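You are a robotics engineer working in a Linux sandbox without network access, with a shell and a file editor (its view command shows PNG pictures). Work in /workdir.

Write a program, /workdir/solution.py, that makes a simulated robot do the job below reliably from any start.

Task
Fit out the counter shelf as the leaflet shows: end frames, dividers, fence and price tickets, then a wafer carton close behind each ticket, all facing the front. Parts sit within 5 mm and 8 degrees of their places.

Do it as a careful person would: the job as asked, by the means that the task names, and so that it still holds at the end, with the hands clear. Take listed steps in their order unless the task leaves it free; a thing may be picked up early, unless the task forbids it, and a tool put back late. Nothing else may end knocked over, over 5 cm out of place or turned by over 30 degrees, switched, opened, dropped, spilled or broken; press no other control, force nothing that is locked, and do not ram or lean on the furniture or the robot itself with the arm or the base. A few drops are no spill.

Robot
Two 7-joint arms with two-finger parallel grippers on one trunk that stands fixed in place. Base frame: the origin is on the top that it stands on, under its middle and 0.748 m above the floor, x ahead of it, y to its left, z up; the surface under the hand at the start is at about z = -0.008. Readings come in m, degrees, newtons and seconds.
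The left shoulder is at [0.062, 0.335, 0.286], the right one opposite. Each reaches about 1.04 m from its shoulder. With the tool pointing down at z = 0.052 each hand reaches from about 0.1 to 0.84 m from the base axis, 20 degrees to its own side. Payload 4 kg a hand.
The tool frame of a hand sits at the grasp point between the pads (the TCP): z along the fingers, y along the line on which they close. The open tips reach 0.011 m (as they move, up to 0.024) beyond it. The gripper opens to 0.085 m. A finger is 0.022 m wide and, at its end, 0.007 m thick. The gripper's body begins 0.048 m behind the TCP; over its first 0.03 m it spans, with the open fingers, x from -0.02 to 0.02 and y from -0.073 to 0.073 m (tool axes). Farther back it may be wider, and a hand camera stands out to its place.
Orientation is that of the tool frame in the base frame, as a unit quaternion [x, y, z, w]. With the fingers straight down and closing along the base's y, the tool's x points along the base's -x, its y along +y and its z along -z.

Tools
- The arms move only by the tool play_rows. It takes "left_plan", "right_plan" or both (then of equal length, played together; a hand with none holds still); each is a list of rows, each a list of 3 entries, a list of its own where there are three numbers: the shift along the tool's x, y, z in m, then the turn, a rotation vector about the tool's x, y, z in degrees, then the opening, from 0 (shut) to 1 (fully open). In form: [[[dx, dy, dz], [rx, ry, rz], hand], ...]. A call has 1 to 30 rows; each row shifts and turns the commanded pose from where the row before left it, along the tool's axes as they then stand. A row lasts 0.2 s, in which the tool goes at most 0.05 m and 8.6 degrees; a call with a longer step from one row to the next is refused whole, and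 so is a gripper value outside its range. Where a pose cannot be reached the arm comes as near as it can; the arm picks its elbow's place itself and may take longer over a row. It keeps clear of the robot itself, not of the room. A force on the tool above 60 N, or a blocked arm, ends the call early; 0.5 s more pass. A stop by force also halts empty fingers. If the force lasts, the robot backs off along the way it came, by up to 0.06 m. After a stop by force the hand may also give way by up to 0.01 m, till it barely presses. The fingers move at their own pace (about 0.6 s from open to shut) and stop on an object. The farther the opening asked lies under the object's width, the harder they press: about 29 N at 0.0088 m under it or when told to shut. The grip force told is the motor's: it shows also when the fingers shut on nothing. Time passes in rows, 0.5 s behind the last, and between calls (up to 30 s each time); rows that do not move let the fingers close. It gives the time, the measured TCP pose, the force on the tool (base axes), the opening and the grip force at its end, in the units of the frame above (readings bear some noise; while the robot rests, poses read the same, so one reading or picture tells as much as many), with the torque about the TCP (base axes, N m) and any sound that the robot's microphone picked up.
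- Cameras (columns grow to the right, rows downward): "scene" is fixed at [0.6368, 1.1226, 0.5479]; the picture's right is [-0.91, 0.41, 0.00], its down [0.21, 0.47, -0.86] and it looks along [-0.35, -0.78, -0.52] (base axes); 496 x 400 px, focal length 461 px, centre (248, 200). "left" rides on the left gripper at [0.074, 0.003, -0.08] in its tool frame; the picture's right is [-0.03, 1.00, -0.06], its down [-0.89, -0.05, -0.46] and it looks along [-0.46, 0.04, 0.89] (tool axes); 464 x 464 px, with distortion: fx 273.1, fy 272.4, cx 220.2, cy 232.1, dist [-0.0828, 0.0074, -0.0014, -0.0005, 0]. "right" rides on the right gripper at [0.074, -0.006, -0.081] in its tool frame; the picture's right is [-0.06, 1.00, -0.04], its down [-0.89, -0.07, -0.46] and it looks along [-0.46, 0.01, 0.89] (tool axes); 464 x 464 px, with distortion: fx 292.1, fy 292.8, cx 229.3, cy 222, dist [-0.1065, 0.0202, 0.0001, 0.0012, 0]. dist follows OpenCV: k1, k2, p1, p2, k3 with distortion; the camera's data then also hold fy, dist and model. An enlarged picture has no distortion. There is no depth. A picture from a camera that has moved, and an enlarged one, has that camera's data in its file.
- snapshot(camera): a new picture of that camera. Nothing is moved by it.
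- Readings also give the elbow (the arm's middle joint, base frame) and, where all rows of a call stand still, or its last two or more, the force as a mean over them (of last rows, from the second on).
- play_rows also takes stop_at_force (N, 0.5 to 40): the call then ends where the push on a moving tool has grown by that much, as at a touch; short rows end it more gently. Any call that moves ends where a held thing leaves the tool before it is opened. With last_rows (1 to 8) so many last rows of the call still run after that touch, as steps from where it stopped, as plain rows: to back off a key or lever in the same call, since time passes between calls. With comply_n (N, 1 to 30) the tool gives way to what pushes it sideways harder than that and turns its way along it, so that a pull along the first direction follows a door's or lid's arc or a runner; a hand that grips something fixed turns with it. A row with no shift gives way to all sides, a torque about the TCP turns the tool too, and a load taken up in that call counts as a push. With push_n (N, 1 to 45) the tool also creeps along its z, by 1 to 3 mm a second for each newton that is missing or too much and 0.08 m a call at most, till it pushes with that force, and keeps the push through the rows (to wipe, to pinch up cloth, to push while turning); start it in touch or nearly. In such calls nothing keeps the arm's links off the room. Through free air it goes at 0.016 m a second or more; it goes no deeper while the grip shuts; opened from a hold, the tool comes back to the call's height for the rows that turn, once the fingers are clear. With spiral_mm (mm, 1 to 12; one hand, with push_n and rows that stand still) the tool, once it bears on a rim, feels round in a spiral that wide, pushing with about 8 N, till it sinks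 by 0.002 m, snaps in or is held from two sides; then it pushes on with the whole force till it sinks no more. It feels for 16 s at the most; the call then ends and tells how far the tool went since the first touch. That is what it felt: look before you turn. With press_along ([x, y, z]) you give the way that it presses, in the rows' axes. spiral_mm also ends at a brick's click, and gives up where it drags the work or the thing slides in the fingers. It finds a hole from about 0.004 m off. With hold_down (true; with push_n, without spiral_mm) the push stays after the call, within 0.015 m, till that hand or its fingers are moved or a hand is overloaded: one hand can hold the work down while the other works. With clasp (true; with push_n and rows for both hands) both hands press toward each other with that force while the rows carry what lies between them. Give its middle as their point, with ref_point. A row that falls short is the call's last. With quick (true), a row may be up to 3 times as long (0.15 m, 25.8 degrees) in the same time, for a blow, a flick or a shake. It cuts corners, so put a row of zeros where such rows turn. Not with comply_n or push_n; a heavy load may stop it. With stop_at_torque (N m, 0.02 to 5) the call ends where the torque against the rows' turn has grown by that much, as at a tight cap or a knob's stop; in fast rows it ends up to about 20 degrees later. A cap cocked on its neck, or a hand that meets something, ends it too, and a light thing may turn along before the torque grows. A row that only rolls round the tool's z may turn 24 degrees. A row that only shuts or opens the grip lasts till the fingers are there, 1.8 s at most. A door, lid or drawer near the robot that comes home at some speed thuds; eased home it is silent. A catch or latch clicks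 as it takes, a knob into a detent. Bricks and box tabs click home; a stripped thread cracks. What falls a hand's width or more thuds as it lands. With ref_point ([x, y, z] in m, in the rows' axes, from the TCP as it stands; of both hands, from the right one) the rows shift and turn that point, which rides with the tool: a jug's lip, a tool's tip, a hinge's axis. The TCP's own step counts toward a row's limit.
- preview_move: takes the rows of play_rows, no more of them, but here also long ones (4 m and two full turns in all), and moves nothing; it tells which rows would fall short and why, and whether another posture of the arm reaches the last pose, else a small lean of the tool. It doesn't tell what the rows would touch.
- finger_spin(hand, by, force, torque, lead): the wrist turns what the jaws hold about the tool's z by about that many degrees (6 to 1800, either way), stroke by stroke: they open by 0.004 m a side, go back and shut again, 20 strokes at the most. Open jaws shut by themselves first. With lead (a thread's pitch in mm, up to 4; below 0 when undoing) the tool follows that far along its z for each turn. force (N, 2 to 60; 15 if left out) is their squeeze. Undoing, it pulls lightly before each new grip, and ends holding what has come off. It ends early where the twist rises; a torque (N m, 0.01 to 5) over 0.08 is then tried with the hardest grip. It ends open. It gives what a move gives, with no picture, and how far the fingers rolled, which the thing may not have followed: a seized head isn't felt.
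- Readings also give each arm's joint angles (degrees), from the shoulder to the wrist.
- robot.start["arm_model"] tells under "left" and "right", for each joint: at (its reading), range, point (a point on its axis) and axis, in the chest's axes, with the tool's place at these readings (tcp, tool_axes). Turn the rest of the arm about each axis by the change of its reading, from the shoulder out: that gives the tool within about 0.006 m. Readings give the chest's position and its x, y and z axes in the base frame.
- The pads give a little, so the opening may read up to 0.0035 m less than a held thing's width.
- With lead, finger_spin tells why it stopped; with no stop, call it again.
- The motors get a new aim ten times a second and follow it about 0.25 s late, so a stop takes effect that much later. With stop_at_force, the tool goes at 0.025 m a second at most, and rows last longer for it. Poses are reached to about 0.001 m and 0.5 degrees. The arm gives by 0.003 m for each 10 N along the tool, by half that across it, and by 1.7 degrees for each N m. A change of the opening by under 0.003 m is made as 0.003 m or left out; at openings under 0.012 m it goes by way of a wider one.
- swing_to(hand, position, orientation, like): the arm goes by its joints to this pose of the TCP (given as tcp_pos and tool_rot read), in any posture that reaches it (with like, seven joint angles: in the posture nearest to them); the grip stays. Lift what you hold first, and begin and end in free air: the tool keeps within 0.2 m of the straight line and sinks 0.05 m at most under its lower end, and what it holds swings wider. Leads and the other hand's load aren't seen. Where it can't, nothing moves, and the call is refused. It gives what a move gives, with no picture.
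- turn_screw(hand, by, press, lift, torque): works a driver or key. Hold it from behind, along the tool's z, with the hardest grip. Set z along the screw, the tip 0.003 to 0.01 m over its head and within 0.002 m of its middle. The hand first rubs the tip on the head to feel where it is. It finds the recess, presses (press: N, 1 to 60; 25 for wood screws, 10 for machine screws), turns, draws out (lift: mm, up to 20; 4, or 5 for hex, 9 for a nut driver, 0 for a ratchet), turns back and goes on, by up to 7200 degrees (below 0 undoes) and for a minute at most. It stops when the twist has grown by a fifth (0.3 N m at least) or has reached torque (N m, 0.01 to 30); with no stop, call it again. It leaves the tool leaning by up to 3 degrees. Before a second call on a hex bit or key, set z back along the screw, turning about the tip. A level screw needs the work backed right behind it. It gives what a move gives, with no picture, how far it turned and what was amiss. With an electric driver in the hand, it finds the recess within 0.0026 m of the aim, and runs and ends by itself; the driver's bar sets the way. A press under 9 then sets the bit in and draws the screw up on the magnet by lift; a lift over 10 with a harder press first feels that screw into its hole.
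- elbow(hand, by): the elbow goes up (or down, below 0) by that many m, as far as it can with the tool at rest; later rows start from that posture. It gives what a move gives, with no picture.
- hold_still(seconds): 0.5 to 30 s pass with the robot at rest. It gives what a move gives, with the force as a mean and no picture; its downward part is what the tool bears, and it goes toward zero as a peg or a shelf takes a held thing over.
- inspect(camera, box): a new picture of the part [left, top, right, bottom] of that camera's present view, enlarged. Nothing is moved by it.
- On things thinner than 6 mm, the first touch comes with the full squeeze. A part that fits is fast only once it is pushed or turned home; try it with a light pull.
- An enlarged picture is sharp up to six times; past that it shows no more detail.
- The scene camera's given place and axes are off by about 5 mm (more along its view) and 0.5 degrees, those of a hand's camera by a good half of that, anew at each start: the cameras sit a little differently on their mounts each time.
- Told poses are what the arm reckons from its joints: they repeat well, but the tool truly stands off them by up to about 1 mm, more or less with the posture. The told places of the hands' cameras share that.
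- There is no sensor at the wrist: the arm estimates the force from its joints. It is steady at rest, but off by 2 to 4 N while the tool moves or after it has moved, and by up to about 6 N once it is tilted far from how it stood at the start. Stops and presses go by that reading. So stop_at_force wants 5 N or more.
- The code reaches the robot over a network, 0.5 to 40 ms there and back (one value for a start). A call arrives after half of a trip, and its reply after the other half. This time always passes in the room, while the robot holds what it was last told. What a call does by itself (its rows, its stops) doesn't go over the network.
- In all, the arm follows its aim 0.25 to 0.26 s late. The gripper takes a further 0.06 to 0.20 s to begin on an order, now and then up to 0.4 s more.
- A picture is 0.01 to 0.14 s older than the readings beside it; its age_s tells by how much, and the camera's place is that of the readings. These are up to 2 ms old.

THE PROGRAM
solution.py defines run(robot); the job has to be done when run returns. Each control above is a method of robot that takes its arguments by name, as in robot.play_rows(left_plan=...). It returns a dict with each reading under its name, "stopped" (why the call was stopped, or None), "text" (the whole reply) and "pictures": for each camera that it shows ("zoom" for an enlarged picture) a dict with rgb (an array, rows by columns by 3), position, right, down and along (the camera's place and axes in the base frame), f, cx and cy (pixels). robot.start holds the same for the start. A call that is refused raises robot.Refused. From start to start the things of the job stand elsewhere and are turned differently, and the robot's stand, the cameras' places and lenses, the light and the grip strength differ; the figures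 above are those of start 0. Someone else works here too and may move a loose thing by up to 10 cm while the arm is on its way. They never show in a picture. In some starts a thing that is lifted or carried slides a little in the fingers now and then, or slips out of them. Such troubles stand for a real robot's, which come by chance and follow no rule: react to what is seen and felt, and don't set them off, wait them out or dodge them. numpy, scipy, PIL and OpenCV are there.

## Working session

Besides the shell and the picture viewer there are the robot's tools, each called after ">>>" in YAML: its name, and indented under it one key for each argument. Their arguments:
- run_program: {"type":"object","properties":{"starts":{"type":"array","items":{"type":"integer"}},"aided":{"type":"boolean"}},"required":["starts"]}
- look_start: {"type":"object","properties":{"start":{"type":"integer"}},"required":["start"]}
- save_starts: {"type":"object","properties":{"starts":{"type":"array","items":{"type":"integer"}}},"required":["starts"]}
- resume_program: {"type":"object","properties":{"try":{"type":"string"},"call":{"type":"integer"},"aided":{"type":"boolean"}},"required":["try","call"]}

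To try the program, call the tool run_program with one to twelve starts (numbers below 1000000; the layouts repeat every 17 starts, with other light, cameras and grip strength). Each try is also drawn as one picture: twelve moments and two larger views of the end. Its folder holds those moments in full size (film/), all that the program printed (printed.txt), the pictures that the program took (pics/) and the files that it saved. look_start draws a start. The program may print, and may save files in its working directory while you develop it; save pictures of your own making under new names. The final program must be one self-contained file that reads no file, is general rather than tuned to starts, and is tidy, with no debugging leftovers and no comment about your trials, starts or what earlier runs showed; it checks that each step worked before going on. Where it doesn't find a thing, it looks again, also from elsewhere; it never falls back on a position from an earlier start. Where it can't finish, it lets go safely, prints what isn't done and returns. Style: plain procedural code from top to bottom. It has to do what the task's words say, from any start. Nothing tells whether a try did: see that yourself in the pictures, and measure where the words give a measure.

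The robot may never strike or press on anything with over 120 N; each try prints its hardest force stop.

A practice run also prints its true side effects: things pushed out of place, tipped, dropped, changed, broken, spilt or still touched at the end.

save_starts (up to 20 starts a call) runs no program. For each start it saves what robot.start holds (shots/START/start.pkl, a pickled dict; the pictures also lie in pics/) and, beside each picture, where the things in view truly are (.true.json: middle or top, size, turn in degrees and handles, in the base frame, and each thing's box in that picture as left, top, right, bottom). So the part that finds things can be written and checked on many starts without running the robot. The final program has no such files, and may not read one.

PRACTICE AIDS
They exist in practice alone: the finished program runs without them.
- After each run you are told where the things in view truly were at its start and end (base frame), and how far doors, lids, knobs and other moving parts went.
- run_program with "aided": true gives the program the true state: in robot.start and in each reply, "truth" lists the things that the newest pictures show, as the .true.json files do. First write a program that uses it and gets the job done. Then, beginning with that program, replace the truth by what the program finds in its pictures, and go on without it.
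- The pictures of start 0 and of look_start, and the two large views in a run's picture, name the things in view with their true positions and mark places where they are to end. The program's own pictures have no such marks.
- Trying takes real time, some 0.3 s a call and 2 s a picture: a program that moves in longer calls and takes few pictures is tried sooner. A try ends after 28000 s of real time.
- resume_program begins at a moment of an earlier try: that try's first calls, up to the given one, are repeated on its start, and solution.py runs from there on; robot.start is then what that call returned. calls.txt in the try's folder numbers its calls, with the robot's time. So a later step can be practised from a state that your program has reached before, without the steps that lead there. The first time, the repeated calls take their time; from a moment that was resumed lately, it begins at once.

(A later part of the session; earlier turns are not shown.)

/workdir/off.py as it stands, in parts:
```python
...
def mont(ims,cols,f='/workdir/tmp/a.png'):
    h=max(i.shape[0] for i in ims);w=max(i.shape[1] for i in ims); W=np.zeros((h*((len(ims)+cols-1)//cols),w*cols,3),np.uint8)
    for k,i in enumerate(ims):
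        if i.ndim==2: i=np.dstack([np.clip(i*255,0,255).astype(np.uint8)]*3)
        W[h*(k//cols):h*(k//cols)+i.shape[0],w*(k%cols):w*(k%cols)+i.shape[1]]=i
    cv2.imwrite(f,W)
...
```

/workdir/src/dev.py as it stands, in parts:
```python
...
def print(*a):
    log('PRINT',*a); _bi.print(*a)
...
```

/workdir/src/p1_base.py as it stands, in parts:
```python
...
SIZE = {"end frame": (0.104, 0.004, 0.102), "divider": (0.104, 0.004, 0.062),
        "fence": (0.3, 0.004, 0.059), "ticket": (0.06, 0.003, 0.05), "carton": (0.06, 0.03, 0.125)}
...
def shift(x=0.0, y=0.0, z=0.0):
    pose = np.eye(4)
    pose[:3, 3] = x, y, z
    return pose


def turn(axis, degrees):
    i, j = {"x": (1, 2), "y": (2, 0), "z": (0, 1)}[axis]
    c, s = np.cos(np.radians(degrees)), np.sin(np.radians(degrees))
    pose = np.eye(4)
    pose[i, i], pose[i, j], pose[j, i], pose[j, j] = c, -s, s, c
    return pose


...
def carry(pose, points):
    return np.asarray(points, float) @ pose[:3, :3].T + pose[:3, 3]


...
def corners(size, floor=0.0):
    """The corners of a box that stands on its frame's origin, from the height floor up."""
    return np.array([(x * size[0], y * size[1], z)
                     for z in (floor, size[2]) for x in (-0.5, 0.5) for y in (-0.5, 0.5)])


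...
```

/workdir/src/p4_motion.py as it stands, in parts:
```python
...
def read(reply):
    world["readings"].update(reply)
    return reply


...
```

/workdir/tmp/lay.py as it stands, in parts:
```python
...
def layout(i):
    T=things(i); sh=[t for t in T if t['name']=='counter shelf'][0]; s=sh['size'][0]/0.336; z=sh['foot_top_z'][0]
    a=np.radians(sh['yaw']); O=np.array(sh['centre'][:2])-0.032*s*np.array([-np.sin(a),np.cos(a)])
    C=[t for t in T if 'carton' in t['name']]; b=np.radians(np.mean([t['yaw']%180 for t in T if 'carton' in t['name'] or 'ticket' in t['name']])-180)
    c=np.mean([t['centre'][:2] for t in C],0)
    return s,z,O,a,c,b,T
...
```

```bash
cd /workdir; cat src/p3_vision.py
```

```text
# ---------------------------------------------------------------- pictures

def view_from(picture, hand):
    told = np.eye(4)
    told[:3] = np.column_stack([picture[key] for key in ("right", "down", "along", "position")])
    return {"rgb": picture["rgb"], "hand": hand, "told": told, "maps": {},
            "focal": np.array([picture["f"], picture.get("fy", picture["f"])]),
            "centre": np.array([picture["cx"], picture["cy"]]) - 0.5,
            "dist": picture.get("dist"),
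            "hands": [(tool_pose(h), grip_width(h)) for h in HANDS],
            "other arm": arm_solids(OTHER[hand])}


def camera_pose(view):
    return view["told"] @ world["mount error"][view["hand"]]


def project(view, points):
    """Pixel places (column, row) of points given in the base frame."""
    local = carry(inverse(camera_pose(view)), points)
    flat = local[..., :2] / np.maximum(local[..., 2:], 1e-3)
    if view["dist"] is not None:
        k1, k2, p1, p2, k3 = view["dist"]
        x, y = np.moveaxis(np.clip(flat, -1.6, 1.6), -1, 0)
        r2 = np.minimum(x * x + y * y, 2.5)
        flat = flat * (1 + r2 * (k1 + r2 * (k2 + r2 * k3)))[..., None] + np.stack(
            [2 * p1 * x * y + p2 * (r2 + 2 * x * x), 2 * p2 * x * y + p1 * (r2 + 2 * y * y)], -1)
    return flat * view["focal"] + view["centre"]


def lens_at(hand, pose):
    """What is needed to project into this hand's camera with the tool at this pose."""
    return dict(world["lens"][hand], told=pose @ world["mount"][hand])


def look(hand, points=None):
    """A picture from this hand's camera, enlarged round the points if there are any."""
    if points is not None:
        side = world["lens"][hand]["rgb"].shape[0]
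        pixels = np.clip(project(lens_at(hand, tool_pose(hand)), points), 0, side)
        half = max(np.ptp(pixels, axis=0).max() / 2 + 14, side / 12)
        if half < 0.42 * side:
            middle = np.clip((pixels.min(0) + pixels.max(0)) / 2, half, side - half)
            box = [int(round(v)) for v in (*(middle - half), *(middle + half))]
            return view_from(world["robot"].inspect(camera=hand, box=box)["pictures"]["zoom"], hand)
    return view_from(world["robot"].snapshot(camera=hand)["pictures"][hand], hand)


def sample(image, pixels):
    return map_coordinates(image, [pixels[..., 1], pixels[..., 0]], order=1, mode="nearest")


def hidden_by_hands(view):
    mask = np.zeros(view["rgb"].shape[:2], np.uint8)
    for pose, opening in view["hands"]:
        for prism in hand_prisms(opening):
            points = carry(pose, prism.reshape(-1, 3))
            if carry(inverse(camera_pose(view)), points)[:, 2].min() > 0.004:
                pixels = np.round(np.clip(project(view, points), -2e4, 2e4) * 8).astype(np.int32)
                cv2.fillConvexPoly(mask, cv2.convexHull(pixels), 1, shift=3)
    mask = cv2.dilate(mask, np.ones((3, 3), np.uint8), iterations=5)
    mask[:2] = mask[-2:] = mask[:, :2] = mask[:, -2:] = 1
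    return mask


def picture_map(view, name):
    """One figure for each pixel: whether a hand hides it, how bright or dark it is, or how like a colour."""
    if name not in view["maps"]:
        r, g, b = np.moveaxis(view["rgb"] / world["cast"][view["hand"]], -1, 0)
        if name == "hidden":
            image = hidden_by_hands(view)
        elif name == "bright":
            image = (r + g + b) / 3
        elif name == "dark":
            image = -0.5 * np.log(np.maximum(np.maximum(r, g), b) + 15)
        else:
            excess = {"red": r - g - np.abs(g - b) / 2, "yellow": np.minimum(r, g) - b,
                      "green": g - np.maximum(r, b), "purple": 1.3 * (np.minimum(b, 1.5 * r) - g)}[name]
            image = np.maximum(excess / 150, 0)
        view["maps"][name] = image.astype(np.float32)
    return view["maps"][name]


def flatten(view, name, middle, half, step):
    """A map of the picture laid onto the level square round middle; columns along x, rows along y."""
    ticks = np.arange(-round(half / step), round(half / step) + 1) * step
    x, y = np.meshgrid(ticks, ticks)
    points = np.stack([x, y, 0 * x], -1) + middle
    return sample(picture_map(view, name), project(view, points)), points


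def looked_at(view, height):
    """Where the middle of the picture's free part meets a level plane."""
    camera = camera_pose(view)
    ray = camera[:3, :3] @ np.r_[(np.array([0.5, 0.4]) * view["rgb"].shape[0] - view["centre"]) / view["focal"], 1]
    return camera[:3, 3] + ray * (height - camera[2, 3]) / ray[2]


# ---------------------------------------------------------------- finding the shelf

def rim_likeness(image, step):
    """How much each place of a flattened picture looks like the bright rim of a socket."""
    inner, outer = world["scale"] * RIM_INNER, world["scale"] * RIM_OUTER
    ticks = np.arange(-round(0.009 / step), round(0.009 / step) + 1) * step
    radius = np.hypot(*np.meshgrid(ticks, ticks))
    disc = (radius < outer + 0.002).astype(np.float32)
    disc /= disc.sum()
    rim = np.clip((radius - inner) / 0.001 + 0.5, 0, 1) * np.clip((outer - radius) / 0.001 + 0.5, 0, 1)
    rim -= (rim * disc).sum()
    spread = cv2.filter2D(image ** 2, -1, disc) - cv2.filter2D(image, -1, disc) ** 2
    return cv2.filter2D(image, -1, rim * disc) / np.sqrt((np.abs(spread) + 9) * (rim ** 2 * disc).sum())


def guess_shelf(view):
    """Pose and scale of the shelf from the pattern of its sockets in one picture, or None."""
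    height = world["counter"] + SOCKETS[0, 2] * world["scale"]
    image, points = flatten(view, "bright", looked_at(view, height), 0.36, 0.001)
    likeness = rim_likeness(image, 0.001)
    peaks = (likeness == maximum_filter(likeness, 11)) & (likeness > 0.35)
    rims = (points[peaks] @ (1, 1j, 0))[np.argsort(-likeness[peaks])[:60]]
    pattern = SOCKETS @ (1, 1j, 0)
    most, best = 8, None
    for a, b in itertools.permutations(rims, 2):
        factor = (b - a) / (pattern[2] - pattern[0])
        if 0.82 < abs(factor) < 1.18:
            for first in (0, 1, 2, 5, 6, 7):
                gaps = np.abs((a + factor * (pattern - pattern[first]))[:, None] - rims)
                hit = gaps.min(1) < 0.005
                if hit.sum() > most and hit[10:].any():
                    most, best = hit.sum(), np.polyfit(pattern[hit], rims[gaps.argmin(1)[hit]], 1)
    if best is None:
        return None
    factor, origin = best
    return shift(origin.real, origin.imag, world["counter"]) @ turn("z", np.angle(factor, deg=True)), abs(factor)


def find_rims(view, search):
    """The numbers and pixel places of the sockets seen within search of where they should be."""
    angles = np.linspace(0, 2 * np.pi, 48, endpoint=False)
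    spokes = np.column_stack([np.cos(angles), np.sin(angles), 0 * angles])
    numbers, pixels = [], []
    for number, middle in enumerate(carry(world["shelf"], world["scale"] * SOCKETS)):
        if sample(picture_map(view, "hidden"), project(view, middle + 0.008 * spokes)).any():
            continue
        image, points = flatten(view, "bright", middle, search + 0.009, 0.0003)
        likeness = rim_likeness(image, 0.0003)[30:-30, 30:-30]
        if likeness.max() < 0.55:
            continue
        middle = points[30:-30, 30:-30].reshape(-1, 3)[likeness.argmax()]
        offset = 0
        for radius, sign in ((RIM_INNER, 1), (RIM_OUTER, -1)):
            radii = radius * world["scale"] + np.linspace(-0.001, 0.001, 41)
            profiles = sample(picture_map(view, "bright"), project(view, middle + radii[:, None, None] * spokes))
            slopes = sign * gaussian_filter1d(profiles, 5, axis=0, order=1, mode="nearest")
            offset = offset + radii[slopes.argmax(0)] @ spokes / len(spokes)
        numbers.append(number)
        pixels.append(project(view, middle + offset))
    return np.array(numbers, int), np.reshape(pixels, (-1, 2))


def rim_misses(view, numbers, pixels, shelf):
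    """How far, in millimetres, the sighted sockets lie from those of a shelf at this pose."""
    points = carry(shelf, world["scale"] * SOCKETS[numbers])
    distance = length(points - view["told"][:3, 3])[:, None]
    return (1000 * (project(view, points) - pixels) * distance / view["focal"]).ravel()


def calibrate(hand, views, measure_kit):
    """Fit the camera's seat on its mount together with the shelf's pose. Returns the mean miss in mm.

    The arm's own error at each picture is fitted as well, and held small.
    """
    stiffness = np.r_[[20] * 3, [12] * 3, [0] * 5 if measure_kit else [50, 50, 120, 30, 1e4],
                      np.tile([170] * 3 + [50] * 3, len(views))]
    for search in (0.011, 0.003):
        sightings = [(view, *find_rims(view, search)) for view in views]
        if sum(len(numbers) >= 4 for _, numbers, _ in sightings) < 4:
            return np.inf
        shelf, scale = world["shelf"], world["scale"]

        def misses(x):
            world["mount error"][hand] = nudge(x)
            world["shelf"] = shelf @ nudge([*x[6:9], 0, 0, x[9]])
            world["scale"] = scale + x[10]
            return np.concatenate([stiffness * x] + [
                rim_misses(*sighting, world["shelf"] @ nudge(arm_error))
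                for sighting, arm_error in zip(sightings, x[11:].reshape(-1, 6))])

        best = least_squares(misses, np.zeros(len(stiffness)), loss="soft_l1", f_scale=0.2, x_scale=1e-3).x
        miss = np.abs(misses(best)).mean()
    return miss


def shelf_drift(views):
    """The level shift and turn that brings the shelf to where its sockets are seen, or None if too few are."""
    sightings = [(view, *find_rims(view, 0.005)) for view in views]
    if sum(len(numbers) for _, numbers, _ in sightings) < 3:
        return None

    def misses(x):
        shelf = world["shelf"] @ nudge([x[0], x[1], 0, 0, 0, x[2]])
        return np.concatenate([x * (30, 30, 20)] + [rim_misses(*sighting, shelf) for sighting in sightings])

    x, y, angle = least_squares(misses, np.zeros(3), loss="soft_l1", f_scale=0.3, x_scale=1e-3).x
    return nudge([x, y, 0, 0, 0, angle])


# ---------------------------------------------------------------- finding the parts

def face_edges(kind, normal):
    """The four edges of a box's face, each as a row of points in the part's frame."""
    box = corners(size_of(kind))
    face = box[(box - box.mean(0)) @ normal > 0][[0, 1, 3, 2]]
    return [np.linspace(a + 0.001 * unit(b - a), b + 0.001 * unit(a - b), 6 + int(length(a - b) / 0.003))
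            for a, b in zip(face, np.roll(face, 1, 0))]


def outline(kind, eye, up):
    """Points of a part's outline as seen from the eye, and the outward direction at each; all in its frame.

    Of a box, the upper face stands out by its light, and faces seen at a flat angle lose their colour.
    """
    points, outward = [np.zeros((0, 3))], [np.zeros((0, 3))]
    if kind in BARS:
        for a, b, radius in wires_of(kind):
            spine = beads(a, b, 0.004)
            across = unit(np.cross(b - a, spine - eye))
            for side in (across, -across):
                free = ~screened(eye, spine + (radius + 0.001) * side, part_body(kind)[0], beyond=1)
                points.append((spine + radius * side)[free])
                outward.append(side[free])
    else:
        for normal in np.vstack([np.eye(3), -np.eye(3)]):
            edges = face_edges(kind, normal)
            middle, upper = np.vstack(edges).mean(0), normal @ up == np.abs(up).max()
            for edge in edges if normal @ unit(eye - middle) > (0.1 if upper else 0.45) else []:
                across = unit(np.cross(edge[-1] - edge[0], edge - eye))
                across *= np.sign(((edge - middle) * across).sum(1))[:, None]
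                free = upper | ~screened(eye, edge + 0.0001 * across, part_body(kind)[0], beyond=1)
                points.append(edge[free])
                outward.append(across[free])
    return np.vstack(points), np.vstack(outward)


def edge_profiles(part, pose, view, solids, offsets):
    """The visible outline in the base frame, how much like the part's edge the picture is at these
    offsets across it, and the share of the outline that is visible."""
    eye = camera_pose(view)[:3, 3]
    points, outward = outline(part["kind"], carry(inverse(pose), eye), pose[2, :3])
    points, outward = carry(pose, points), outward @ pose[:3, :3].T
    seen = sample(picture_map(view, "hidden"), project(view, points)) == 0
    seen &= ~screened(eye, points, np.vstack([solids, view["other arm"]]))
    points, outward = points[seen], outward[seen]
    pixels = project(view, points[:, None] + outward[:, None] * offsets[:, None])
    blur = max(0.7 * length(pose[:3, 3] - eye) / view["focal"][0], 0.0003) / (offsets[1] - offsets[0])
    profiles = sample(picture_map(view, part["colour"]), pixels)
    drop = np.maximum(-3 * blur * gaussian_filter1d(profiles, blur, axis=1, order=1, mode="nearest"), 0)
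    likeness = drop / (drop + 0.1)
    likeness[sample(picture_map(view, "hidden"), pixels) > 0] = 0.15
    return points, outward, likeness, seen.sum() / max(len(seen), 1)


def polish(part, pose, views, leeway, pivot=None, rounds=5):
    """Fit a part's outline to the pictures. The leeway is three shifts and three turns in the pivot's axes.

    Returns the pose, the share of the visible outline that lies on an edge, and the share that is visible.
    """
    pivot = middle_of(part["kind"], pose) if pivot is None else pivot
    leeway = np.r_[leeway[:3], np.radians(leeway[3:])] + 1e-9
    solids = scenery(without=part)
    step, moved = 0.0002, np.zeros(6)
    offsets = step * np.arange(-110, 111)
    for spread in (*0.5 ** np.arange(rounds), 0):
        now = pivot @ nudge(moved)
        sights = [edge_profiles(part, now @ inverse(pivot) @ pose, view, solids, offsets) for view in views]
        points, outward, likeness = (np.vstack([sight[i] for sight in sights]) for i in range(3))
        if len(points) < 12:
            return pose, 0.0, 0.0
        outward = outward @ now[:3, :3]
        levers = np.hstack([outward, np.cross(carry(inverse(now), points), outward)]) / step
        starts = np.arange(len(points)) * len(offsets)
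        best = np.zeros(6)
        for width in spread * 0.6 ** np.arange(5 if spread else 0):
            slack = 0.25 * width * length(levers * leeway).mean()
            widened = gaussian_filter1d(maximum_filter1d(likeness, 1 + 2 * int(slack), axis=1), 0.5 + slack, axis=1)
            trials = best + width * leeway * np.vstack([np.zeros(6), chance.normal(size=(600, 6))])
            places = np.clip(trials @ levers.T + len(offsets) / 2, 0, len(offsets) - 1).astype(int)
            scores = widened.ravel()[places + starts].mean(1) - 0.002 * (((moved + trials) / leeway) ** 2).sum(1)
            best = trials[scores.argmax()]
        moved += best
    on_edge = likeness[:, np.abs(offsets) < 0.0007].max(1) > 0.4
    return now @ inverse(pivot) @ pose, on_edge.mean(), np.mean([sight[3] for sight in sights])


def fit_standing(part, pose, views):
    """Polish the pose of a part that stands upright, where a thin one may lean a little."""
    lean, twist = 0.7 if part["kind"] == "carton" else 3, 0.15 / size_of(part["kind"])[0]
    return polish(part, pose, views, (0.003, 0.002, 0.001, lean, twist / 4, twist), pivot=pose @ shift(z=0.01), rounds=4)


def traces(view, colour, level):
    """The pixels that may lie on a wire, or on the edge of a face of this colour."""
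    image = cv2.GaussianBlur(picture_map(view, colour), (0, 0), 0.7)
    patch = cv2.getStructuringElement(cv2.MORPH_ELLIPSE, (1 + 2 * int(view["focal"][0] / 45),) * 2)
    cross = cv2.getStructuringElement(cv2.MORPH_CROSS, (3, 3))
    if colour == "dark":
        return cv2.dilate(cv2.morphologyEx(image, cv2.MORPH_TOPHAT, patch), cross) > level
    return cv2.morphologyEx(image, cv2.MORPH_GRADIENT, np.ones((3, 3), np.uint8)) > level


def carve(part, views, middle, heights, level):
    """The points of free space round middle that lie on such traces in most of the pictures."""
    pitch = 0.0025
    ticks = np.arange(-0.24, 0.24, pitch)
    layer = np.stack(np.meshgrid(ticks + middle[0], ticks + middle[1], [world["counter"]]), -1).reshape(-1, 3)
    verdicts = [np.where(picture_map(view, "hidden") > 0, 0, 2.0 * traces(view, part["colour"], level) - 1)
                for view in views]
    solids, cloud = scenery(without=part), []
    for height in np.arange(*heights, pitch):
        points, hits, misses = layer + height * UP, np.zeros(len(layer)), np.zeros(len(layer))
        for view, verdict in zip(views, verdicts):
            columns, rows = np.clip(project(view, points) + 0.5, 0, len(verdict) - 1).astype(int).T
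            hits, misses = hits + (verdict[rows, columns] > 0), misses + (verdict[rows, columns] < 0)
            alive = misses <= len(views) // (5 if part["kind"] in BARS else 3)
            points, hits, misses = points[alive], hits[alive], misses[alive]
        points = points[hits >= 3 + (misses > 0)]
        cloud.append(points[distances(points, solids).min(0) > 0.0025])
    return np.vstack(cloud)


def nestle(kind, model, cloud, upright):
    """Different poses of the part at which these of its points lie within the cloud, the best first."""
    tree, count = cKDTree(cloud), 1000
    model = model[chance.choice(len(model), 48, replace=False)] - size_of(kind)[2] / 2 * UP
    turns = Rotation.from_quat(chance.normal(size=(count, 4)) * ((0, 0, 1, 1) if upright else 1)).as_matrix()
    middles = cloud[chance.integers(len(cloud), size=count)] - turns @ model.mean(0)
    if upright:
        middles[:, 2] = world["counter"] + SUPPLY_FLOOR + size_of(kind)[2] / 2
    free = np.array([1, 1, 0 if upright else 1])
    for radius in np.geomspace(0.03, 0.004, 16):
        points = model @ turns.transpose(0, 2, 1) + middles[:, None]
        misses, nearest = tree.query(points, eps=0.3, distance_upper_bound=3 * radius)
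        weights = (1e-9 + 1 / (1 + (misses / radius) ** 2))[..., None]
        weights /= weights.sum(1, keepdims=True)
        targets = points + (cloud[nearest % len(cloud)] - points) * free
        source, target = (weights * points).sum(1), (weights * targets).sum(1)
        overlap = ((targets - target[:, None]) * weights * free).transpose(0, 2, 1) @ ((points - source[:, None]) * free)
        left, _, right = np.linalg.svd(overlap + np.diag(1.0 - free) + 1e-7 * np.eye(3))
        left[:, :, 2] *= np.linalg.det(left @ right)[:, None]
        turns = left @ right @ turns
        middles = (left @ right @ (middles - source)[..., None])[..., 0] + target
    underside = (kind not in BARS) & (turns[:, 2] @ model.mean(0) < 0)
    poses, taken = [], []
    for i in np.argsort(np.clip(misses, 0.002, 0.006).mean(1) + underside)[:300]:
        if all(other.query(points[i])[0].max() > 0.008 for other in taken):
            pose = shift(*middles[i])
            pose[:3, :3] = turns[i]
            poses.append(pose @ shift(z=-size_of(kind)[2] / 2))
            taken.append(cKDTree(carry(poses[-1], part_body(kind)[1])))
    return poses


def detect(part, views, middle, upright):
    """The pose of a part somewhere round middle, or None. Upright means as it stands in the supply."""
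    kind, heights = part["kind"], (0.002, 0.2)
    leeway = (0.004, 0.004, 0.001, 3, 0.3, 4) if upright else (0.005, 0.005, 0.005, 8, 6, 6)
    if kind == "fence":
        leeway = (*leeway[:4], leeway[4] / 3, leeway[5] / 3)
    if kind in BARS:
        models = [part_body(kind)[1]]
    elif upright:
        models, heights = [np.vstack(face_edges(kind, UP))], SUPPLY_FLOOR + size_of(kind)[2] + np.array([-0.002, 0.003])
    else:
        models = [np.vstack(face_edges(kind, normal)) for normal in np.eye(3)[kind == "ticket":]]
    best, found = 0.0, None
    for level in (0.17, 0.12, 0.24, 0.08):
        cloud = carve(part, views, middle, heights, level)
        for model in models if len(cloud) > 30 else []:
            for pose in nestle(kind, model, cloud, upright)[:5]:
                pose, match, seen = polish(part, pose, views, leeway, rounds=3)
                inside = distances(carry(pose, part_body(kind)[1]), scenery(without=part)).min(0) < 0.001
                score = match * min(1, 0.6 + seen) - inside.mean()
                if score > best:
                    best, found = score, pose
        if best > 0.8:
            break
    return found if best > 0.6 else None


def print_misfit(part, pose, views):
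    """How badly the bands of print on a box at this pose agree with the pictures."""
    heights = np.linspace(0.07, 0.93, 44)
    x, z = np.meshgrid(np.linspace(-0.41, 0.41, 50), heights)
    solids, misfit = scenery(without=part), 0.0
    for side, view in itertools.product((-1, 1), views):
        points = carry(pose, np.stack([x, 0 * x + side / 2, z], -1) * size_of(part["kind"]))
        eye, pixels = camera_pose(view)[:3, 3], project(view, points)
        covered = screened(eye, points.reshape(-1, 3), np.vstack([solids, view["other arm"]])).reshape(x.shape)
        seen = maximum_filter1d((covered + sample(picture_map(view, "hidden"), pixels)).max(1), 7) == 0
        face = np.log(15 + np.dstack([sample(view["rgb"][..., i] * 1.0, pixels) for i in range(3)]))
        fine, coarse = (cv2.GaussianBlur(face, (0, 0), sigmaX=sigma, sigmaY=1.2) for sigma in (1, 5))
        busy = np.clip(np.log2(length(fine - coarse).mean(1) / 0.025 + 1e-6) / 3, 0, 1)
        tone = fine.mean((1, 2))
        light = np.clip((tone - gaussian_filter1d(tone * seen, 6) / gaussian_filter1d(seen + 1e-6, 6)) / 0.1, -1, 1)
        busy_print, light_print = (np.interp(10 * heights, range(1, 10), row) for row in PRINTS[part["kind"], side])
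        facing = side * pose[:3, 1] @ unit(eye - points.mean((0, 1)))
        misfit += np.clip(2.5 * facing - 0.4, 0, 1) * (seen * ((busy - busy_print) ** 2 + (light - light_print) ** 2 / 3)).mean()
    return misfit
```

```bash
cd /workdir; cat src/dev.py; cat tmp/fake.py tmp/f3.py tmp/f6.py tmp/ed.py tmp/lg.sh
```

```text
# ---- development wrapper
import pickle as _pk, time as _tm, traceback as _tb, copy as _cp, sys as _sys, builtins as _bi
np.set_printoptions(precision=4,suppress=True,linewidth=170)
_n=[0]; _truth={}; _LIMIT=1300
class _Proxy:
    def __init__(s,r): s._r=r; s.start=r.start; s.Refused=r.Refused
    def __getattr__(s,k):
        f=getattr(s._r,k)
        def g(**a):
            out=f(**a)
            if k in('snapshot','inspect') and out.get('truth'):
                t=out['truth']; _truth['things']=t['things'] if isinstance(t,dict) else t
            return out
        return g
_look=look
def look(hand,points=None):
    v=_look(hand,points); _n[0]+=1
    w={k:x for k,x in world.items() if k not in('robot','lens','readings','memo')}
    w['readings']={k:x for k,x in world['readings'].items() if k not in('pictures','truth')}
    if 'lens' in world: w['lens']={h:dict(l,maps={},rgb=np.zeros((464,1,1),np.uint8)) for h,l in world['lens'].items()}
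    _pk.dump((dict(v,maps={},truth=_truth.get('things')),w),open('v%03d.pk'%_n[0],'wb')); v['n']=_n[0]
    return v
def log(*a):
    with open('log.txt','a') as f: _bi.print('[%5.1f v%d]'%(world['readings']['time'],_n[0]),*a,file=f)
def print(*a):
    log('PRINT',*a); _bi.print(*a)
_play=play
def play(hand,poses,step=0.035,**o):
    if world['readings']['time']>_LIMIT: raise RuntimeError('dev time limit')
    why=_play(hand,poses,step,**o); r=world['readings']
    if not poses: return why
    with open('moves.txt','a') as f:
        arm=posture(hand,tool_pose(hand))
        _bi.print('[%5.1f v%d]'%(r['time'],_n[0]),hand[0],[hand_numbers(p).round(3).tolist() for p in poses],'miss',((inverse(poses[-1])@tool_pose(hand))[:3,3]*1000).round(1),'q',r[hand+'_joint angles'],'model',arm and (round(arm[1]),round(1000*length(arm[0]-r[hand+'_elbow']))),'w',r[hand+'_grip_width'],r[hand+'_grip_force'],'F',r[hand+'_contact_force'],why and why[:90],[l for l in r['text'].split('\n') if 'heard' in l],file=f)
    heard=[l for l in r['text'].split('\n') if 'heard' in l]
    if why or heard: log('   stop',hand,_sys._getframe(2).f_code.co_name,'short',(1000*(poses[-1]-tool_pose(hand))[:3,3]).round(1),'F',r[hand+'_contact_force'],why and why[:70],*heard)
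    return why
def in_reach(hand,poses):
    rows=rows_for(hand,steps_through(hand,poses,step=0.3,swing=50))
    try: t=world["robot"].preview_move(**{hand+"_plan":rows})["text"]
    except world["robot"].Refused as e: t='fall short REFUSED '+str(e)
    if 'fall short' in t:
        with open('refused.txt','a') as f: _bi.print(_n[0],hand,len(rows),[hand_numbers(p).round(3).tolist() for p in [tool_pose(hand)]+list(poses)],t[:260].replace('\n',' '),file=f)
    return 'fall short' not in t
def _err(part,pose):
    m=middle_of(part['kind'],pose); c=[t for t in _truth.get('things',[]) if part['kind'] in t['name']]
    if not c: return ''
    t=min(c,key=lambda t:length(t['centre']-m[:3,3]))
    return 'TRUE %s yaw %d tilt %d/%d'%((1000*carry(inverse(m),t['centre'])).round(1),wrapped(t['yaw']-yaw_of(pose)),t['tilt'],np.degrees(np.arccos(min(1,pose[2,2]))).round())
_polish=polish
def polish(part,pose,views,*a,**k):
    P,m,s=_polish(part,pose,views,*a,**k); fr=_sys._getframe(1); who=fr.f_code.co_name
    if who=='fit_standing': who='fs:'+fr.f_back.f_code.co_name
    if who not in('detect','fs:survey'):
        d=inverse(middle_of(part['kind'],pose))@middle_of(part['kind'],P)
        log('   fit',who,name_of(part) if 'review' in who else '','m %.2f s %.2f'%(m,s),(1000*d[:3,3]).round(1),rotation_vector(d).round(1),_err(part,P))
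    return P,m,s
_drift=shelf_drift
def shelf_drift(views):
    d=_drift(views); log('   drift',[len(find_rims(v,0.005)[0]) for v in views],None if d is None else ((1000*d[:2,3]).round(1),round(float(yaw_of(d)),2))); return d
def _wrap(name):
    f=globals()[name]
    def g(part,*a):
        log(name,name_of(part),part['hand'] or '',*[(1000*carry(inverse(world['shelf']),p[:3,3])).round() for p in a]); f(part,*a)
        if name=='take': h=part['hand']; log('   took',h,hand_numbers(tool_pose(h))[3:].round(),'depth',part['grip']['depth'],'w %.4f/%.4f'%(grip_width(h),part['grip']['width']),world['readings'][h+'_grip_force'])
    globals()[name]=g
for _k in('take','set_down','hand_over','examine','search_for','lay_aside'): _wrap(_k)
_run=run
def run(robot):
    try: _run(_Proxy(robot))
    except Exception: log(_tb.format_exc()); _bi.print(_tb.format_exc()[-600:])
    log('END'); _pk.dump({k:world[k] for k in('shelf','scale','parts')},open('end.pk','wb'))
exec(open('/workdir/off.py').read())
sys.path.insert(0,'/workdir/tmp'); from lay import things,layout
class Fake:
    class Refused(Exception): pass
    def __init__(s,i):
        s.start=pickle.load(open(f'/workdir/shots/{i}/start.pkl','rb')); s.r={k:v for k,v in s.start.items() if k!='pictures'}; s.r['text']=''; s.r['stopped']=None
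        s.T={};s.M={}
        for h in HANDS:
            T=shift(*s.r[h+'_tcp_pos']);T[:3,:3]=Rotation.from_quat(s.r[h+'_tool_rot']).as_matrix(); s.T[h]=T; p=s.start['pictures'][h]
            C=np.eye(4); C[:3]=np.column_stack([p[k] for k in('right','down','along','position')]); s.M[h]=inverse(T)@C
    def play_rows(s,**k):
        for h in HANDS:
            for d,r,o in k.get(h+'_plan',[]):
                assert length(d)<=0.05 and length(r)<=8.6,(d,r)
                s.T[h]=s.T[h]@nudge([*d,*np.radians(r)]); s.r[h+'_grip_width']=max(o*0.085,0.003); s.r['time']+=0.2
                s.r[h+'_tcp_pos']=s.T[h][:3,3].tolist(); s.r[h+'_tool_rot']=Rotation.from_matrix(s.T[h][:3,:3]).as_quat(); a=posture(h,s.T[h])
                if a: s.r[h+'_elbow']=a[0]; s.r[h+'_joint angles']=[0]*6+[a[1]*(1 if h=='right' else -1)]
        s.r['time']+=0.5; return dict(s.r)
    def swing_to(s,hand,position,orientation,like):
        if length(s.T[hand][:3,3]-position)>0.02: OUT.append('SWING')
        s.T[hand]=hand_pose(*PARKING[hand]); s.play_rows(**{hand+'_plan':[[[0,0,0],[0,0,0],s.r[hand+'_grip_width']/0.085]]}); s.r[hand+'_joint angles']=like; return dict(s.r)
    def hold_still(s,seconds): s.r['time']+=seconds; return dict(s.r)
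    def preview_move(s,**k):
        assert len(list(k.values())[0])<=30
        return {'text':''}
    def snapshot(s,camera):
        C=s.T[camera]@s.M[camera]; return {'pictures':{camera:dict(s.start['pictures'][camera],**dict(zip(('right','down','along','position'),C[:3].T)))}}
    def inspect(s,camera,box): return {'pictures':{'zoom':s.snapshot(camera)['pictures'][camera]}}
NM={'red':'raspberry','yellow':'honey','green':'pandan','purple':'taro'}
def setup(i):
    global TRUE
    for f in (part_body,grasps_of): f.cache_clear()
    s,z,O,a,c,b,T=layout(i); begin(Fake(i)); world.update(scale=s,counter=z); TRUE={}
    SH=shift(*O,z)@turn('z',np.degrees(a))
    slots=[shift(*c,z+0.004)@turn('z',np.degrees(b))@scaled(x,y) for x in(-.045,.045) for y in(-.0975,-.1425)]
    for t in T:
        for k in SIZE:
            if k in t['name']:
                col=next((c for c in COLOURS if c in t['name'] or NM[c] in t['name']),'dark'); P=shift(*t['centre'][:2],z+0.004)@turn('z',t['yaw'])
                TRUE.setdefault((k,col),[]).append(P); slots=[S for S in slots if length((S-P)[:3,3])>0.02]
    for col in COLOURS:
        if ('ticket',col) not in TRUE: TRUE['ticket',col]=[slots.pop()@turn('z',180*chance.integers(2))]
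    return SH
def detect(part,views,middle,upright): return TRUE[part['kind'],part['colour']].pop()
SEEN=[]
def polish(part,pose,views,leeway,pivot=None,rounds=5):
    sn=np.mean([edge_profiles(part,pose,v,scenery(part),np.array([0,0.0002]))[3] for v in views]); SEEN.append(int(sn*10)); return pose,1.0,1.0
def print_misfit(part,pose,views): return float(not np.allclose(pose,pose_of(part)))
def is_gripped(h,g): return True
def follow_shelf(v): pass
def close_on(h,g): set_opening(h,g['width'])
_sd=set_down
def set_down(part,pose):
    h=part['hand']; a=hand_numbers(tool_pose(h))[3:]; _sd(part,pose); P=inverse(world['shelf'])@pose
    OUT.append('%s%s(%d)>%d'%('W'*part['waiting'],h[0].upper(),round(a[1]),round(P[0,3]*1000/world['scale'])))
_ho=hand_over
def hand_over(part,pose): OUT.append(part['hand'][0].upper()+'-HO'); _ho(part,pose)
OUT=[]
if __name__=='__main__':
  for i in map(int,sys.argv[1:]):
    t0=time.time(); SH=setup(i); park('right'); world['shelf']=SH; world['parts']=list_parts(); survey('block'); survey('insert')
    for p in world['parts']:
        OUT.clear(); SEEN.clear(); install(p); print(i,name_of(p),is_placed(p),*OUT,SEEN,flush=True)
    SEEN.clear(); review(); print(i,'review',SEEN,world['readings']['time'],time.time()-t0)
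if DBG:
    src=open('/workdir/src/p4_motion.py').read(); src=src[src.index('def way_is_clear'):src.index('def possible_ways')]
    for k in range(3): src=src.replace('return False','return WHY.append((%d,hand_numbers(pose).round(3).tolist()))'%k,1)
    exec(src); WHY=[]
    _wt=way_to
    def way_to(hand,goal,onward=()):
        WHY.clear(); w=_wt(hand,goal,onward)
        if w is None: print('NOWAY',hand,hand_numbers(tool_pose(hand)).round(3),hand_numbers(goal).round(3),bool(held_by(hand))); print('   ',*WHY[4::max(len(WHY)//6,1)],sep='\n    ')
        return w
__name__='x'; exec(open('/workdir/tmp/fake.py').read())
for i in map(int,sys.argv[1:]):
    t0=time.time(); SH=setup(i); park('right'); world['shelf']=SH; world['parts']=list_parts(); survey('block'); survey('insert'); line=[]
    for p in world['parts']:
        OUT.clear(); SEEN.clear()
        try:
            for k in range(6):
                if not is_placed(p): (pass_on if p['hand'] else take)(p)
        except Trouble as e:
            OUT.append('!!'+str(e)); p.update(hand=None,pose=goal_poses(p)[0])
        line.append(p['kind'][0]+':'+' '.join(OUT)+('*%d'%len(p['failures']) if p['failures'] else ''))
    review(); print(i,' | '.join(line).replace('(0,0)','').replace('(0)',''),round(world['readings']['time']),round(time.time()-t0),flush=True)
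__name__='x'; exec(open('/workdir/tmp/fake.py').read())
for i in map(int,sys.argv[1:]):
    SH=setup(i); world['shelf']=SH; world['parts']=list_parts(); look_round=lambda *a:[]; polish=lambda p,P,*a,**k:(P,1,1); park=rise=lambda h:0; survey('block'); survey('insert')
    for p in world['parts'][:5]: p['pose']=goal_poses(p)[0]
    s,z,O,a,c,b,T=layout(i); I=shift(*c,z+0.004)@turn('z',np.degrees(b))
    for p in world['parts'][5:9]: p['lost']=True
    t=world['parts'][5]; G=grasps_of('ticket'); lean=np.array([np.degrees(np.arctan2(-g['tool'][0,2],-g['tool'][2,2])) for g in G])
    def rng(A): return '/'.join('%d..%d'%(round(lean[np.isfinite(r)].min()),round(lean[np.isfinite(r)].max())) if np.isfinite(r).any() else '-' for r in A).ljust(15)
    S={};P={}
    for k,(y,x) in enumerate(itertools.product((-.0975,-.1425),(-.045,.045))):
        for f in (0,1):
            pose=I@scaled(x,y)@turn('z',180*f); S[k,f,0]=S[k,f,1]=awkwardness(t,pose)
            if k<2:
                cn=min(world['parts'][10:],key=lambda c:length((c['pose']-pose)[:3,3])); cn['lost']=True; S[k,f,1]=awkwardness(t,pose); cn['lost']=False
            P[k,f]=awkwardness(t,SH@world['parts'][5+k]['place']@turn('z',180*f))
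    pickle.dump((S,P,np.array([g['bother'] for g in G])),open(f'/workdir/tmp/tab{i}.pk','wb'))
    print('%2d'%i,*[rng(S[k,0,1]) for k in range(4)],'|',*[rng(P[k,0]) for k in range(4)],flush=True)
import re,glob
def _f(n): return glob.glob(f'/workdir/src/p{n}_*.py')[0] if isinstance(n,int) else n
def rep(n,a,b,count=1):
    s=open(_f(n)).read(); assert a in s,('missing',n,a[:60]); assert count!=1 or s.count(a)==1,('many',n,a[:60]); open(_f(n),'w').write(s.replace(a,b))
def fun(n,name,new):
    s=open(_f(n)).read(); m=re.search(r'^(@.*\n)?def '+name+r'\(.*?(?=^\n\n(?:def |@|# --)|\Z)'.replace('.*?','[\\s\\S]*?'),s,re.M); assert m,name
    new=new.strip('\n')
    open(_f(n),'w').write(s[:m.start()]+new+'\n'+s[m.end():] if new else s[:m.start()-2]+s[m.end():])
#!/bin/bash
# usage: lg.sh run from to
awk -v a=${2:-0} -v b=${3:-99999} '{t=substr($0,2); t=t+0; if (t>=a && t<=b) print}' /workdir/runs/$1/log.txt | sed -e 's/stopped in row.*changed by as.*//' -e 's/  */ /g' -e 's/\[ /[/g' -e 's/ \]/]/g' -e 's/measure_grasp/mg/' -e 's/array//' | cut -c1-170
```

View /workdir/start0/pics/000_scene.png

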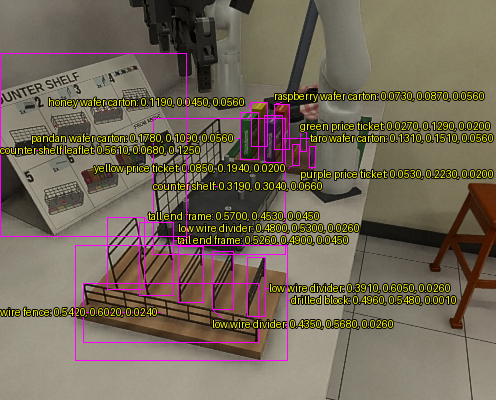

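```bash
cd /workdir; cat tmp/lay.py off.py; cat tmp/o1.txt tmp/o2.txt; cat tmp/an7.py; ls runs | tail -30
```

```text
import json,numpy as np
def things(i):
    seen={}
    for c in ['scene','left','right']:
        for t in json.load(open(f'/workdir/shots/{i}/pics/000_{c}.true.json'))['things']: seen[(t['name'],tuple(t['centre']))]=t
    return list(seen.values())
def layout(i):
    T=things(i); sh=[t for t in T if t['name']=='counter shelf'][0]; s=sh['size'][0]/0.336; z=sh['foot_top_z'][0]
    a=np.radians(sh['yaw']); O=np.array(sh['centre'][:2])-0.032*s*np.array([-np.sin(a),np.cos(a)])
    C=[t for t in T if 'carton' in t['name']]; b=np.radians(np.mean([t['yaw']%180 for t in T if 'carton' in t['name'] or 'ticket' in t['name']])-180)
    c=np.mean([t['centre'][:2] for t in C],0)
    return s,z,O,a,c,b,T
if __name__=='__main__':
  for i in range(17):
    s,z,O,a,c,b,T=layout(i); R=lambda a:np.array([[np.cos(a),-np.sin(a)],[np.sin(a),np.cos(a)]])
    pk=[O+s*R(a)@[x,-0.054] for x in(-.117,-.039,.039,.117)]; tk=[c+s*R(b)@[x,y] for y in(-.0975,-.1425) for x in(-.045,.045)]
    L=np.array([.06,.33]);Rr=np.array([.06,-.33]); n=lambda P,B:[int(1000*np.linalg.norm(p-B)) for p in P]
    print(i,round(s,3),'pk L',n(pk,L),'R',n(pk,Rr),'tk L',n(tk,L),'base rel outer tk',(R(b).T@(L-tk[2])*1000).round(),'flip',[t['name'][0] for t in T if 'ticket' in t['name'] and t['yaw']>0])
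    if i in(8,10): print([(t['name'][:9],(R(b).T@(np.array(t['centre'][:2])-c)/s*1000).round().tolist()) for t in T if 'carton' in t['name'] or 'ticket' in t['name'] or 'insert' in t['name']])
import os; os.environ["OPENBLAS_NUM_THREADS"]="1"
import glob,pickle,sys,time
for f in sorted(glob.glob('/workdir/src/p[0-9]_*.py')): exec(compile(open(f).read(),f,'exec'))
np.set_printoptions(precision=4,suppress=True,linewidth=170)
def ldv(run,n,setw=True):
    v,w=pickle.load(open(glob.glob(f'/workdir/runs/{run}/v{n:03d}.pk')[0],'rb'))
    v.setdefault('hand',v.get('camera')); v.setdefault('other arm',np.zeros((0,10,4))); v['n']=n
    if setw:
        world.clear(); world.update({'cast':{h:np.ones(3) for h in HANDS},'parts':[],'supplies':[]}); world.update(w)
    return v
def draw(v,polys,k=2,im=None,col=(0,255,255),hid=False):
    if im is None:
        im=v['rgb'][:,:,::-1].copy()
        if hid: im[picture_map(v,'hidden')>0,0]=150
        im=cv2.resize(im,None,fx=k,fy=k,interpolation=cv2.INTER_CUBIC); cv2.putText(im,str(v.get('n')),(4,14),0,0.5,(0,255,255),1)
    for P in polys:
        uv=(project(v,np.atleast_2d(P))+0.5)*k-0.5
        if len(uv)==1: cv2.circle(im,tuple(np.round(uv[0]*16).astype(int)),8,col,-1,cv2.LINE_AA,4)
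        else: cv2.polylines(im,[np.round(np.clip(uv,-1e4,1e4)*16).astype(np.int32)],False,col,1,cv2.LINE_AA,4)
    return im
def lines(kind,pose):
    if kind in BARS: return [carry(pose,beads(a,b,0.02)) for a,b,_ in wires_of(kind)]
    B=corners(size_of(kind)); s=size_of(kind)
    return [carry(pose,beads(B[i],B[j],0.02)) for i,j in itertools.combinations(range(8),2) if i^j in(1,2,4)]+[carry(pose,np.array([(-.15,-.5,.8),(0,-.5,1),(.15,-.5,.8)])*s)]
def mont(ims,cols,f='/workdir/tmp/a.png'):
    h=max(i.shape[0] for i in ims);w=max(i.shape[1] for i in ims); W=np.zeros((h*((len(ims)+cols-1)//cols),w*cols,3),np.uint8)
    for k,i in enumerate(ims):
        if i.ndim==2: i=np.dstack([np.clip(i*255,0,255).astype(np.uint8)]*3)
        W[h*(k//cols):h*(k//cols)+i.shape[0],w*(k%cols):w*(k%cols)+i.shape[1]]=i
    cv2.imwrite(f,W)
import os
DBG=int(os.environ.get('DBG',0))
 0 32..32/0..32    10..10/-20..10  32..45/10..45   10..20/-10..45  | -20..0/32..45   -45..0/10..45   -45..-20/0..45  -45..-32/-10..0
 1 32..32/-20..32  10..20/-32..20  32..32/10..32   10..20/-10..20  | -45..10/32..45  -45..10/20..45  -45..-10/10..45 -45..-32/-10..20
 2 32..32/-20..32  10..20/-32..20  -/32..32        20..20/-10..20  | -20..10/45..45  -45..10/32..45  -45..0/20..45   -45..-10/0..20 
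 3 32..32/-32..32  10..20/-32..20  32..32/20..32   20..20/-10..20  | -45..10/32..45  -45..0/20..45   -45..-10/10..45 -45..-32/-10..20
 4 -/-20..-10      32..32/-20..32  -45..-45/-      32..45/10..45   | -20..10/-       -45..10/45..45  -45..0/-        -45..-10/-     
 5 -/20..32        20..20/-32..20  45..45/-        20..20/0..20    | -45..10/45..45  -45..10/32..45  -45..0/10..45   -45..-20/0..20 
 6 -/20..20        20..20/-32..20  45..45/45..45   20..45/0..45    | -45..10/45..45  -45..0/32..32   -45..0/20..20   -45..-20/0..10 
 7 32..32/-10..32  10..10/-32..10  32..45/10..45   10..45/-10..45  | -45..10/32..45  -45..10/10..45  -45..0/0..45    -45..-10/-20..20
 8 -/-20..32       20..20/-32..20  -45..45/-       32..45/0..45    | -45..10/45..45  -45..10/32..32  -45..0/20..20   -45..-20/0..10 
 9 -/-             20..20/-32..20  45..45/45..45   32..32/0..45    | -20..10/45..45  -45..10/32..32  -45..0/20..20   -45..-10/10..10
10 -45..-45/20..32 20..20/-32..45  45..45/45..45   20..45/0..45    | -45..10/32..45  -45..10/20..45  -45..-10/0..45  -45..-20/-10..20
11 20..20/-32..20  10..10/-32..10  32..32/0..32    10..10/-10..10  | -20..0/32..45   -45..0/20..45   -45..-20/0..45  -45..-32/-10..0
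12 -45..-45/-32..32 20..20/-32..20  45..45/-        20..45/0..45    | -20..10/32..45  -45..0/20..45   -45..0/10..32   -45..-20/0..20 
13 -45..-45/-20..-10 32..32/-20..32  -45..-45/-      32..32/10..32   | -20..10/45..45  -45..10/32..45  -45..0/20..45   -45..-10/10..20
14 -45..-32/-20..32 32..32/-32..32  -45..-45/-      32..45/10..45   | -20..10/45..45  -45..10/32..45  -45..0/10..45   -45..-10/0..20 
15 32..32/-20..32  10..10/-32..10  32..32/10..32   10..20/-10..20  | -45..10/32..32  -45..0/20..20   -45..-10/10..10 -45..-32/-     
16 20..20/-20..20  0..10/-32..10   32..32/0..32    10..10/-20..45  | -45..10/32..32  -45..0/20..20   -45..-20/-      -45..-32/-     
exec(open('/workdir/off.py').read())
import re
sys.path.insert(0,'/workdir/tmp'); from lay import things,layout
D=sum([pickle.load(open(f,'rb')) for f in glob.glob('/workdir/runs/016_*/prev.pk')],[])
rows=[]
for i,k,h,side,kind,lean,T,n,tx in D:
    m=re.search(r'fall short: row ([0-9, ]+)',tx)
    c=2 if not m or n not in [int(x) for x in m.group(1).split(',')] else 1 if 'another posture' in tx else 0
    a=posture(h,T)
    if a and kind=='f' and abs(lean)<50:
        P=carry(T,hand_body(0.016)[1]); col=length((P[P[:,2]<0.34]-SHOULDER['left'])[:,:2]).min()
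        P2=carry(T,hand_body(0.085)[1]); low=carry(inverse(T),P2)[:,2]>-0.1; col2=length((P2[low]-SHOULDER['left'])[:,:2]).min()
        er=elbow_room(T,a[0],hand_body(0.016)[1],parked_shoulder(OTHER[h]))
        pole=distances(np.vstack([beads(a[0],wrist_of(T),0.02),beads(wrist_of(T),T[:3,3],0.02),beads(a[0],SHOULDER[h],0.02)]),solids_of([rod((0,0,0.1),(-0.136,0,0.647),0.001)])).min()
        rows.append((h=='right',c,col,col2,er,pole,i,k,lean,side,'other arm' in tx,'body' in tx))
A=np.array(rows,float); R=A[A[:,0]==1]
def hist(name,M,j,edges):
    print(name,*['%d:%s'%(1000*a,'/'.join(str(int(((M[:,j]>=a)&(M[:,j]<b)&(M[:,1]==c)).sum())) for c in(2,1,0))) for a,b in zip(edges,edges[1:])])
hist('col',R[(R[:,4]>0.04)],2,np.arange(0.04,0.101,0.005))
hist('col2',R[(R[:,4]>0.04)],3,np.arange(0.04,0.101,0.005))
hist('elbow',R[R[:,2]>0.08],4,np.arange(-0.03,0.056,0.005))
hist('pole',R[(R[:,2]>0.08)&(R[:,4]>0.04)],5,np.arange(0,0.2,0.015))
L=A[(A[:,0]==0)]; hist('Lcol pockets',L[L[:,7]>3],2,np.arange(0.04,0.2,0.01)); hist('Lcol slots',L[L[:,7]<4],2,np.arange(0.04,0.2,0.01))
for i in range(17):
    s,z,O,a,c,b,T=layout(i); I=shift(*c,z)@turn('z',np.degrees(b)); lf=[t for t in T if 'leaflet' in t['name']]; ins=[t for t in T if 'insert' in t['name']]
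    SH=shift(*O,z)@turn('z',np.degrees(a)); rel=lambda p:(1000*carry(inverse(I),p))[...,:2].round().astype(int).tolist()
    print(i,'leaf',lf and rel(carry(shift(*lf[0]['centre'])@turn('z',lf[0]['yaw']),np.array(lf[0]['size'])*(.5,-.5,0))),'shelf',rel(carry(SH,s*np.array([(.168,-.048,0),(.168,.124,0)]))),'pole',rel((0,0,0)),'ins',ins and (rel(ins[0]['centre']),(np.array(ins[0]['size'])/s).round(3)))
008_start8
009_start0
009_start8
010_start1
010_start10
010_start11
010_start2
010_start3
010_start4
010_start5
010_start6
010_start7
010_start9
011_start0
012_start0
013_start0
014_start118
014_start12
014_start27
014_start4
014_start45
014_start7
015_start0
015_start2
015_start3
015_start5
016_start0
016_start1
016_start2
016_start3
```

```bash
cd /workdir; cat > tmp/map.py <<'E'
exec(open('/workdir/off.py').read())
sys.path.insert(0,'/workdir/tmp'); from lay import things,layout
ims=[]
for i in map(int,sys.argv[1:]):
    s,z,O,a,c,b,T=layout(i); im=np.full((480,480,3),255,np.uint8)
    f=lambda P:np.round(np.stack([(0.78-np.array(P)[...,1])*400,(0.9-np.array(P)[...,0])*400],-1)).astype(np.int32)
    for t in T:
        P=carry(shift(*t['centre'])@turn('z',t['yaw']),corners(np.array(t['size']))[[0,1,3,2]]); cv2.polylines(im,[f(P)],True,(0,0,200) if 'ticket' in t['name'] else (80,80,80),1)
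    I=shift(*c,z)@turn('z',np.degrees(b)); cv2.polylines(im,[f(carry(I@shift(y=-.046*s),corners(s*np.array([.18,.22,0]))[[0,1,3,2]]))],True,(200,0,0),1)
    for p in((.06,.33),(.06,-.33),(0,0)): cv2.circle(im,tuple(map(int,f(p))),20,(0,150,0),1)
    cv2.putText(im,str(i),(5,20),0,.7,(0,0,0)); ims.append(im)
    if i==4: print([(t['name'],t['centre'],t['size'],t['yaw']) for t in T if not any(k in t['name'] for k in SIZE)])
mont(ims,3)
E
python3 tmp/map.py 0 4 5 9 13 16
```

```text
[('counter shelf', [0.397, 0.38, 0.072], [0.332, 0.182, 0.152], -153.0), ('counter shelf leaflet', [0.592, 0.098, 0.128], [0.42, 0.193, 0.265], -133.0)]
```

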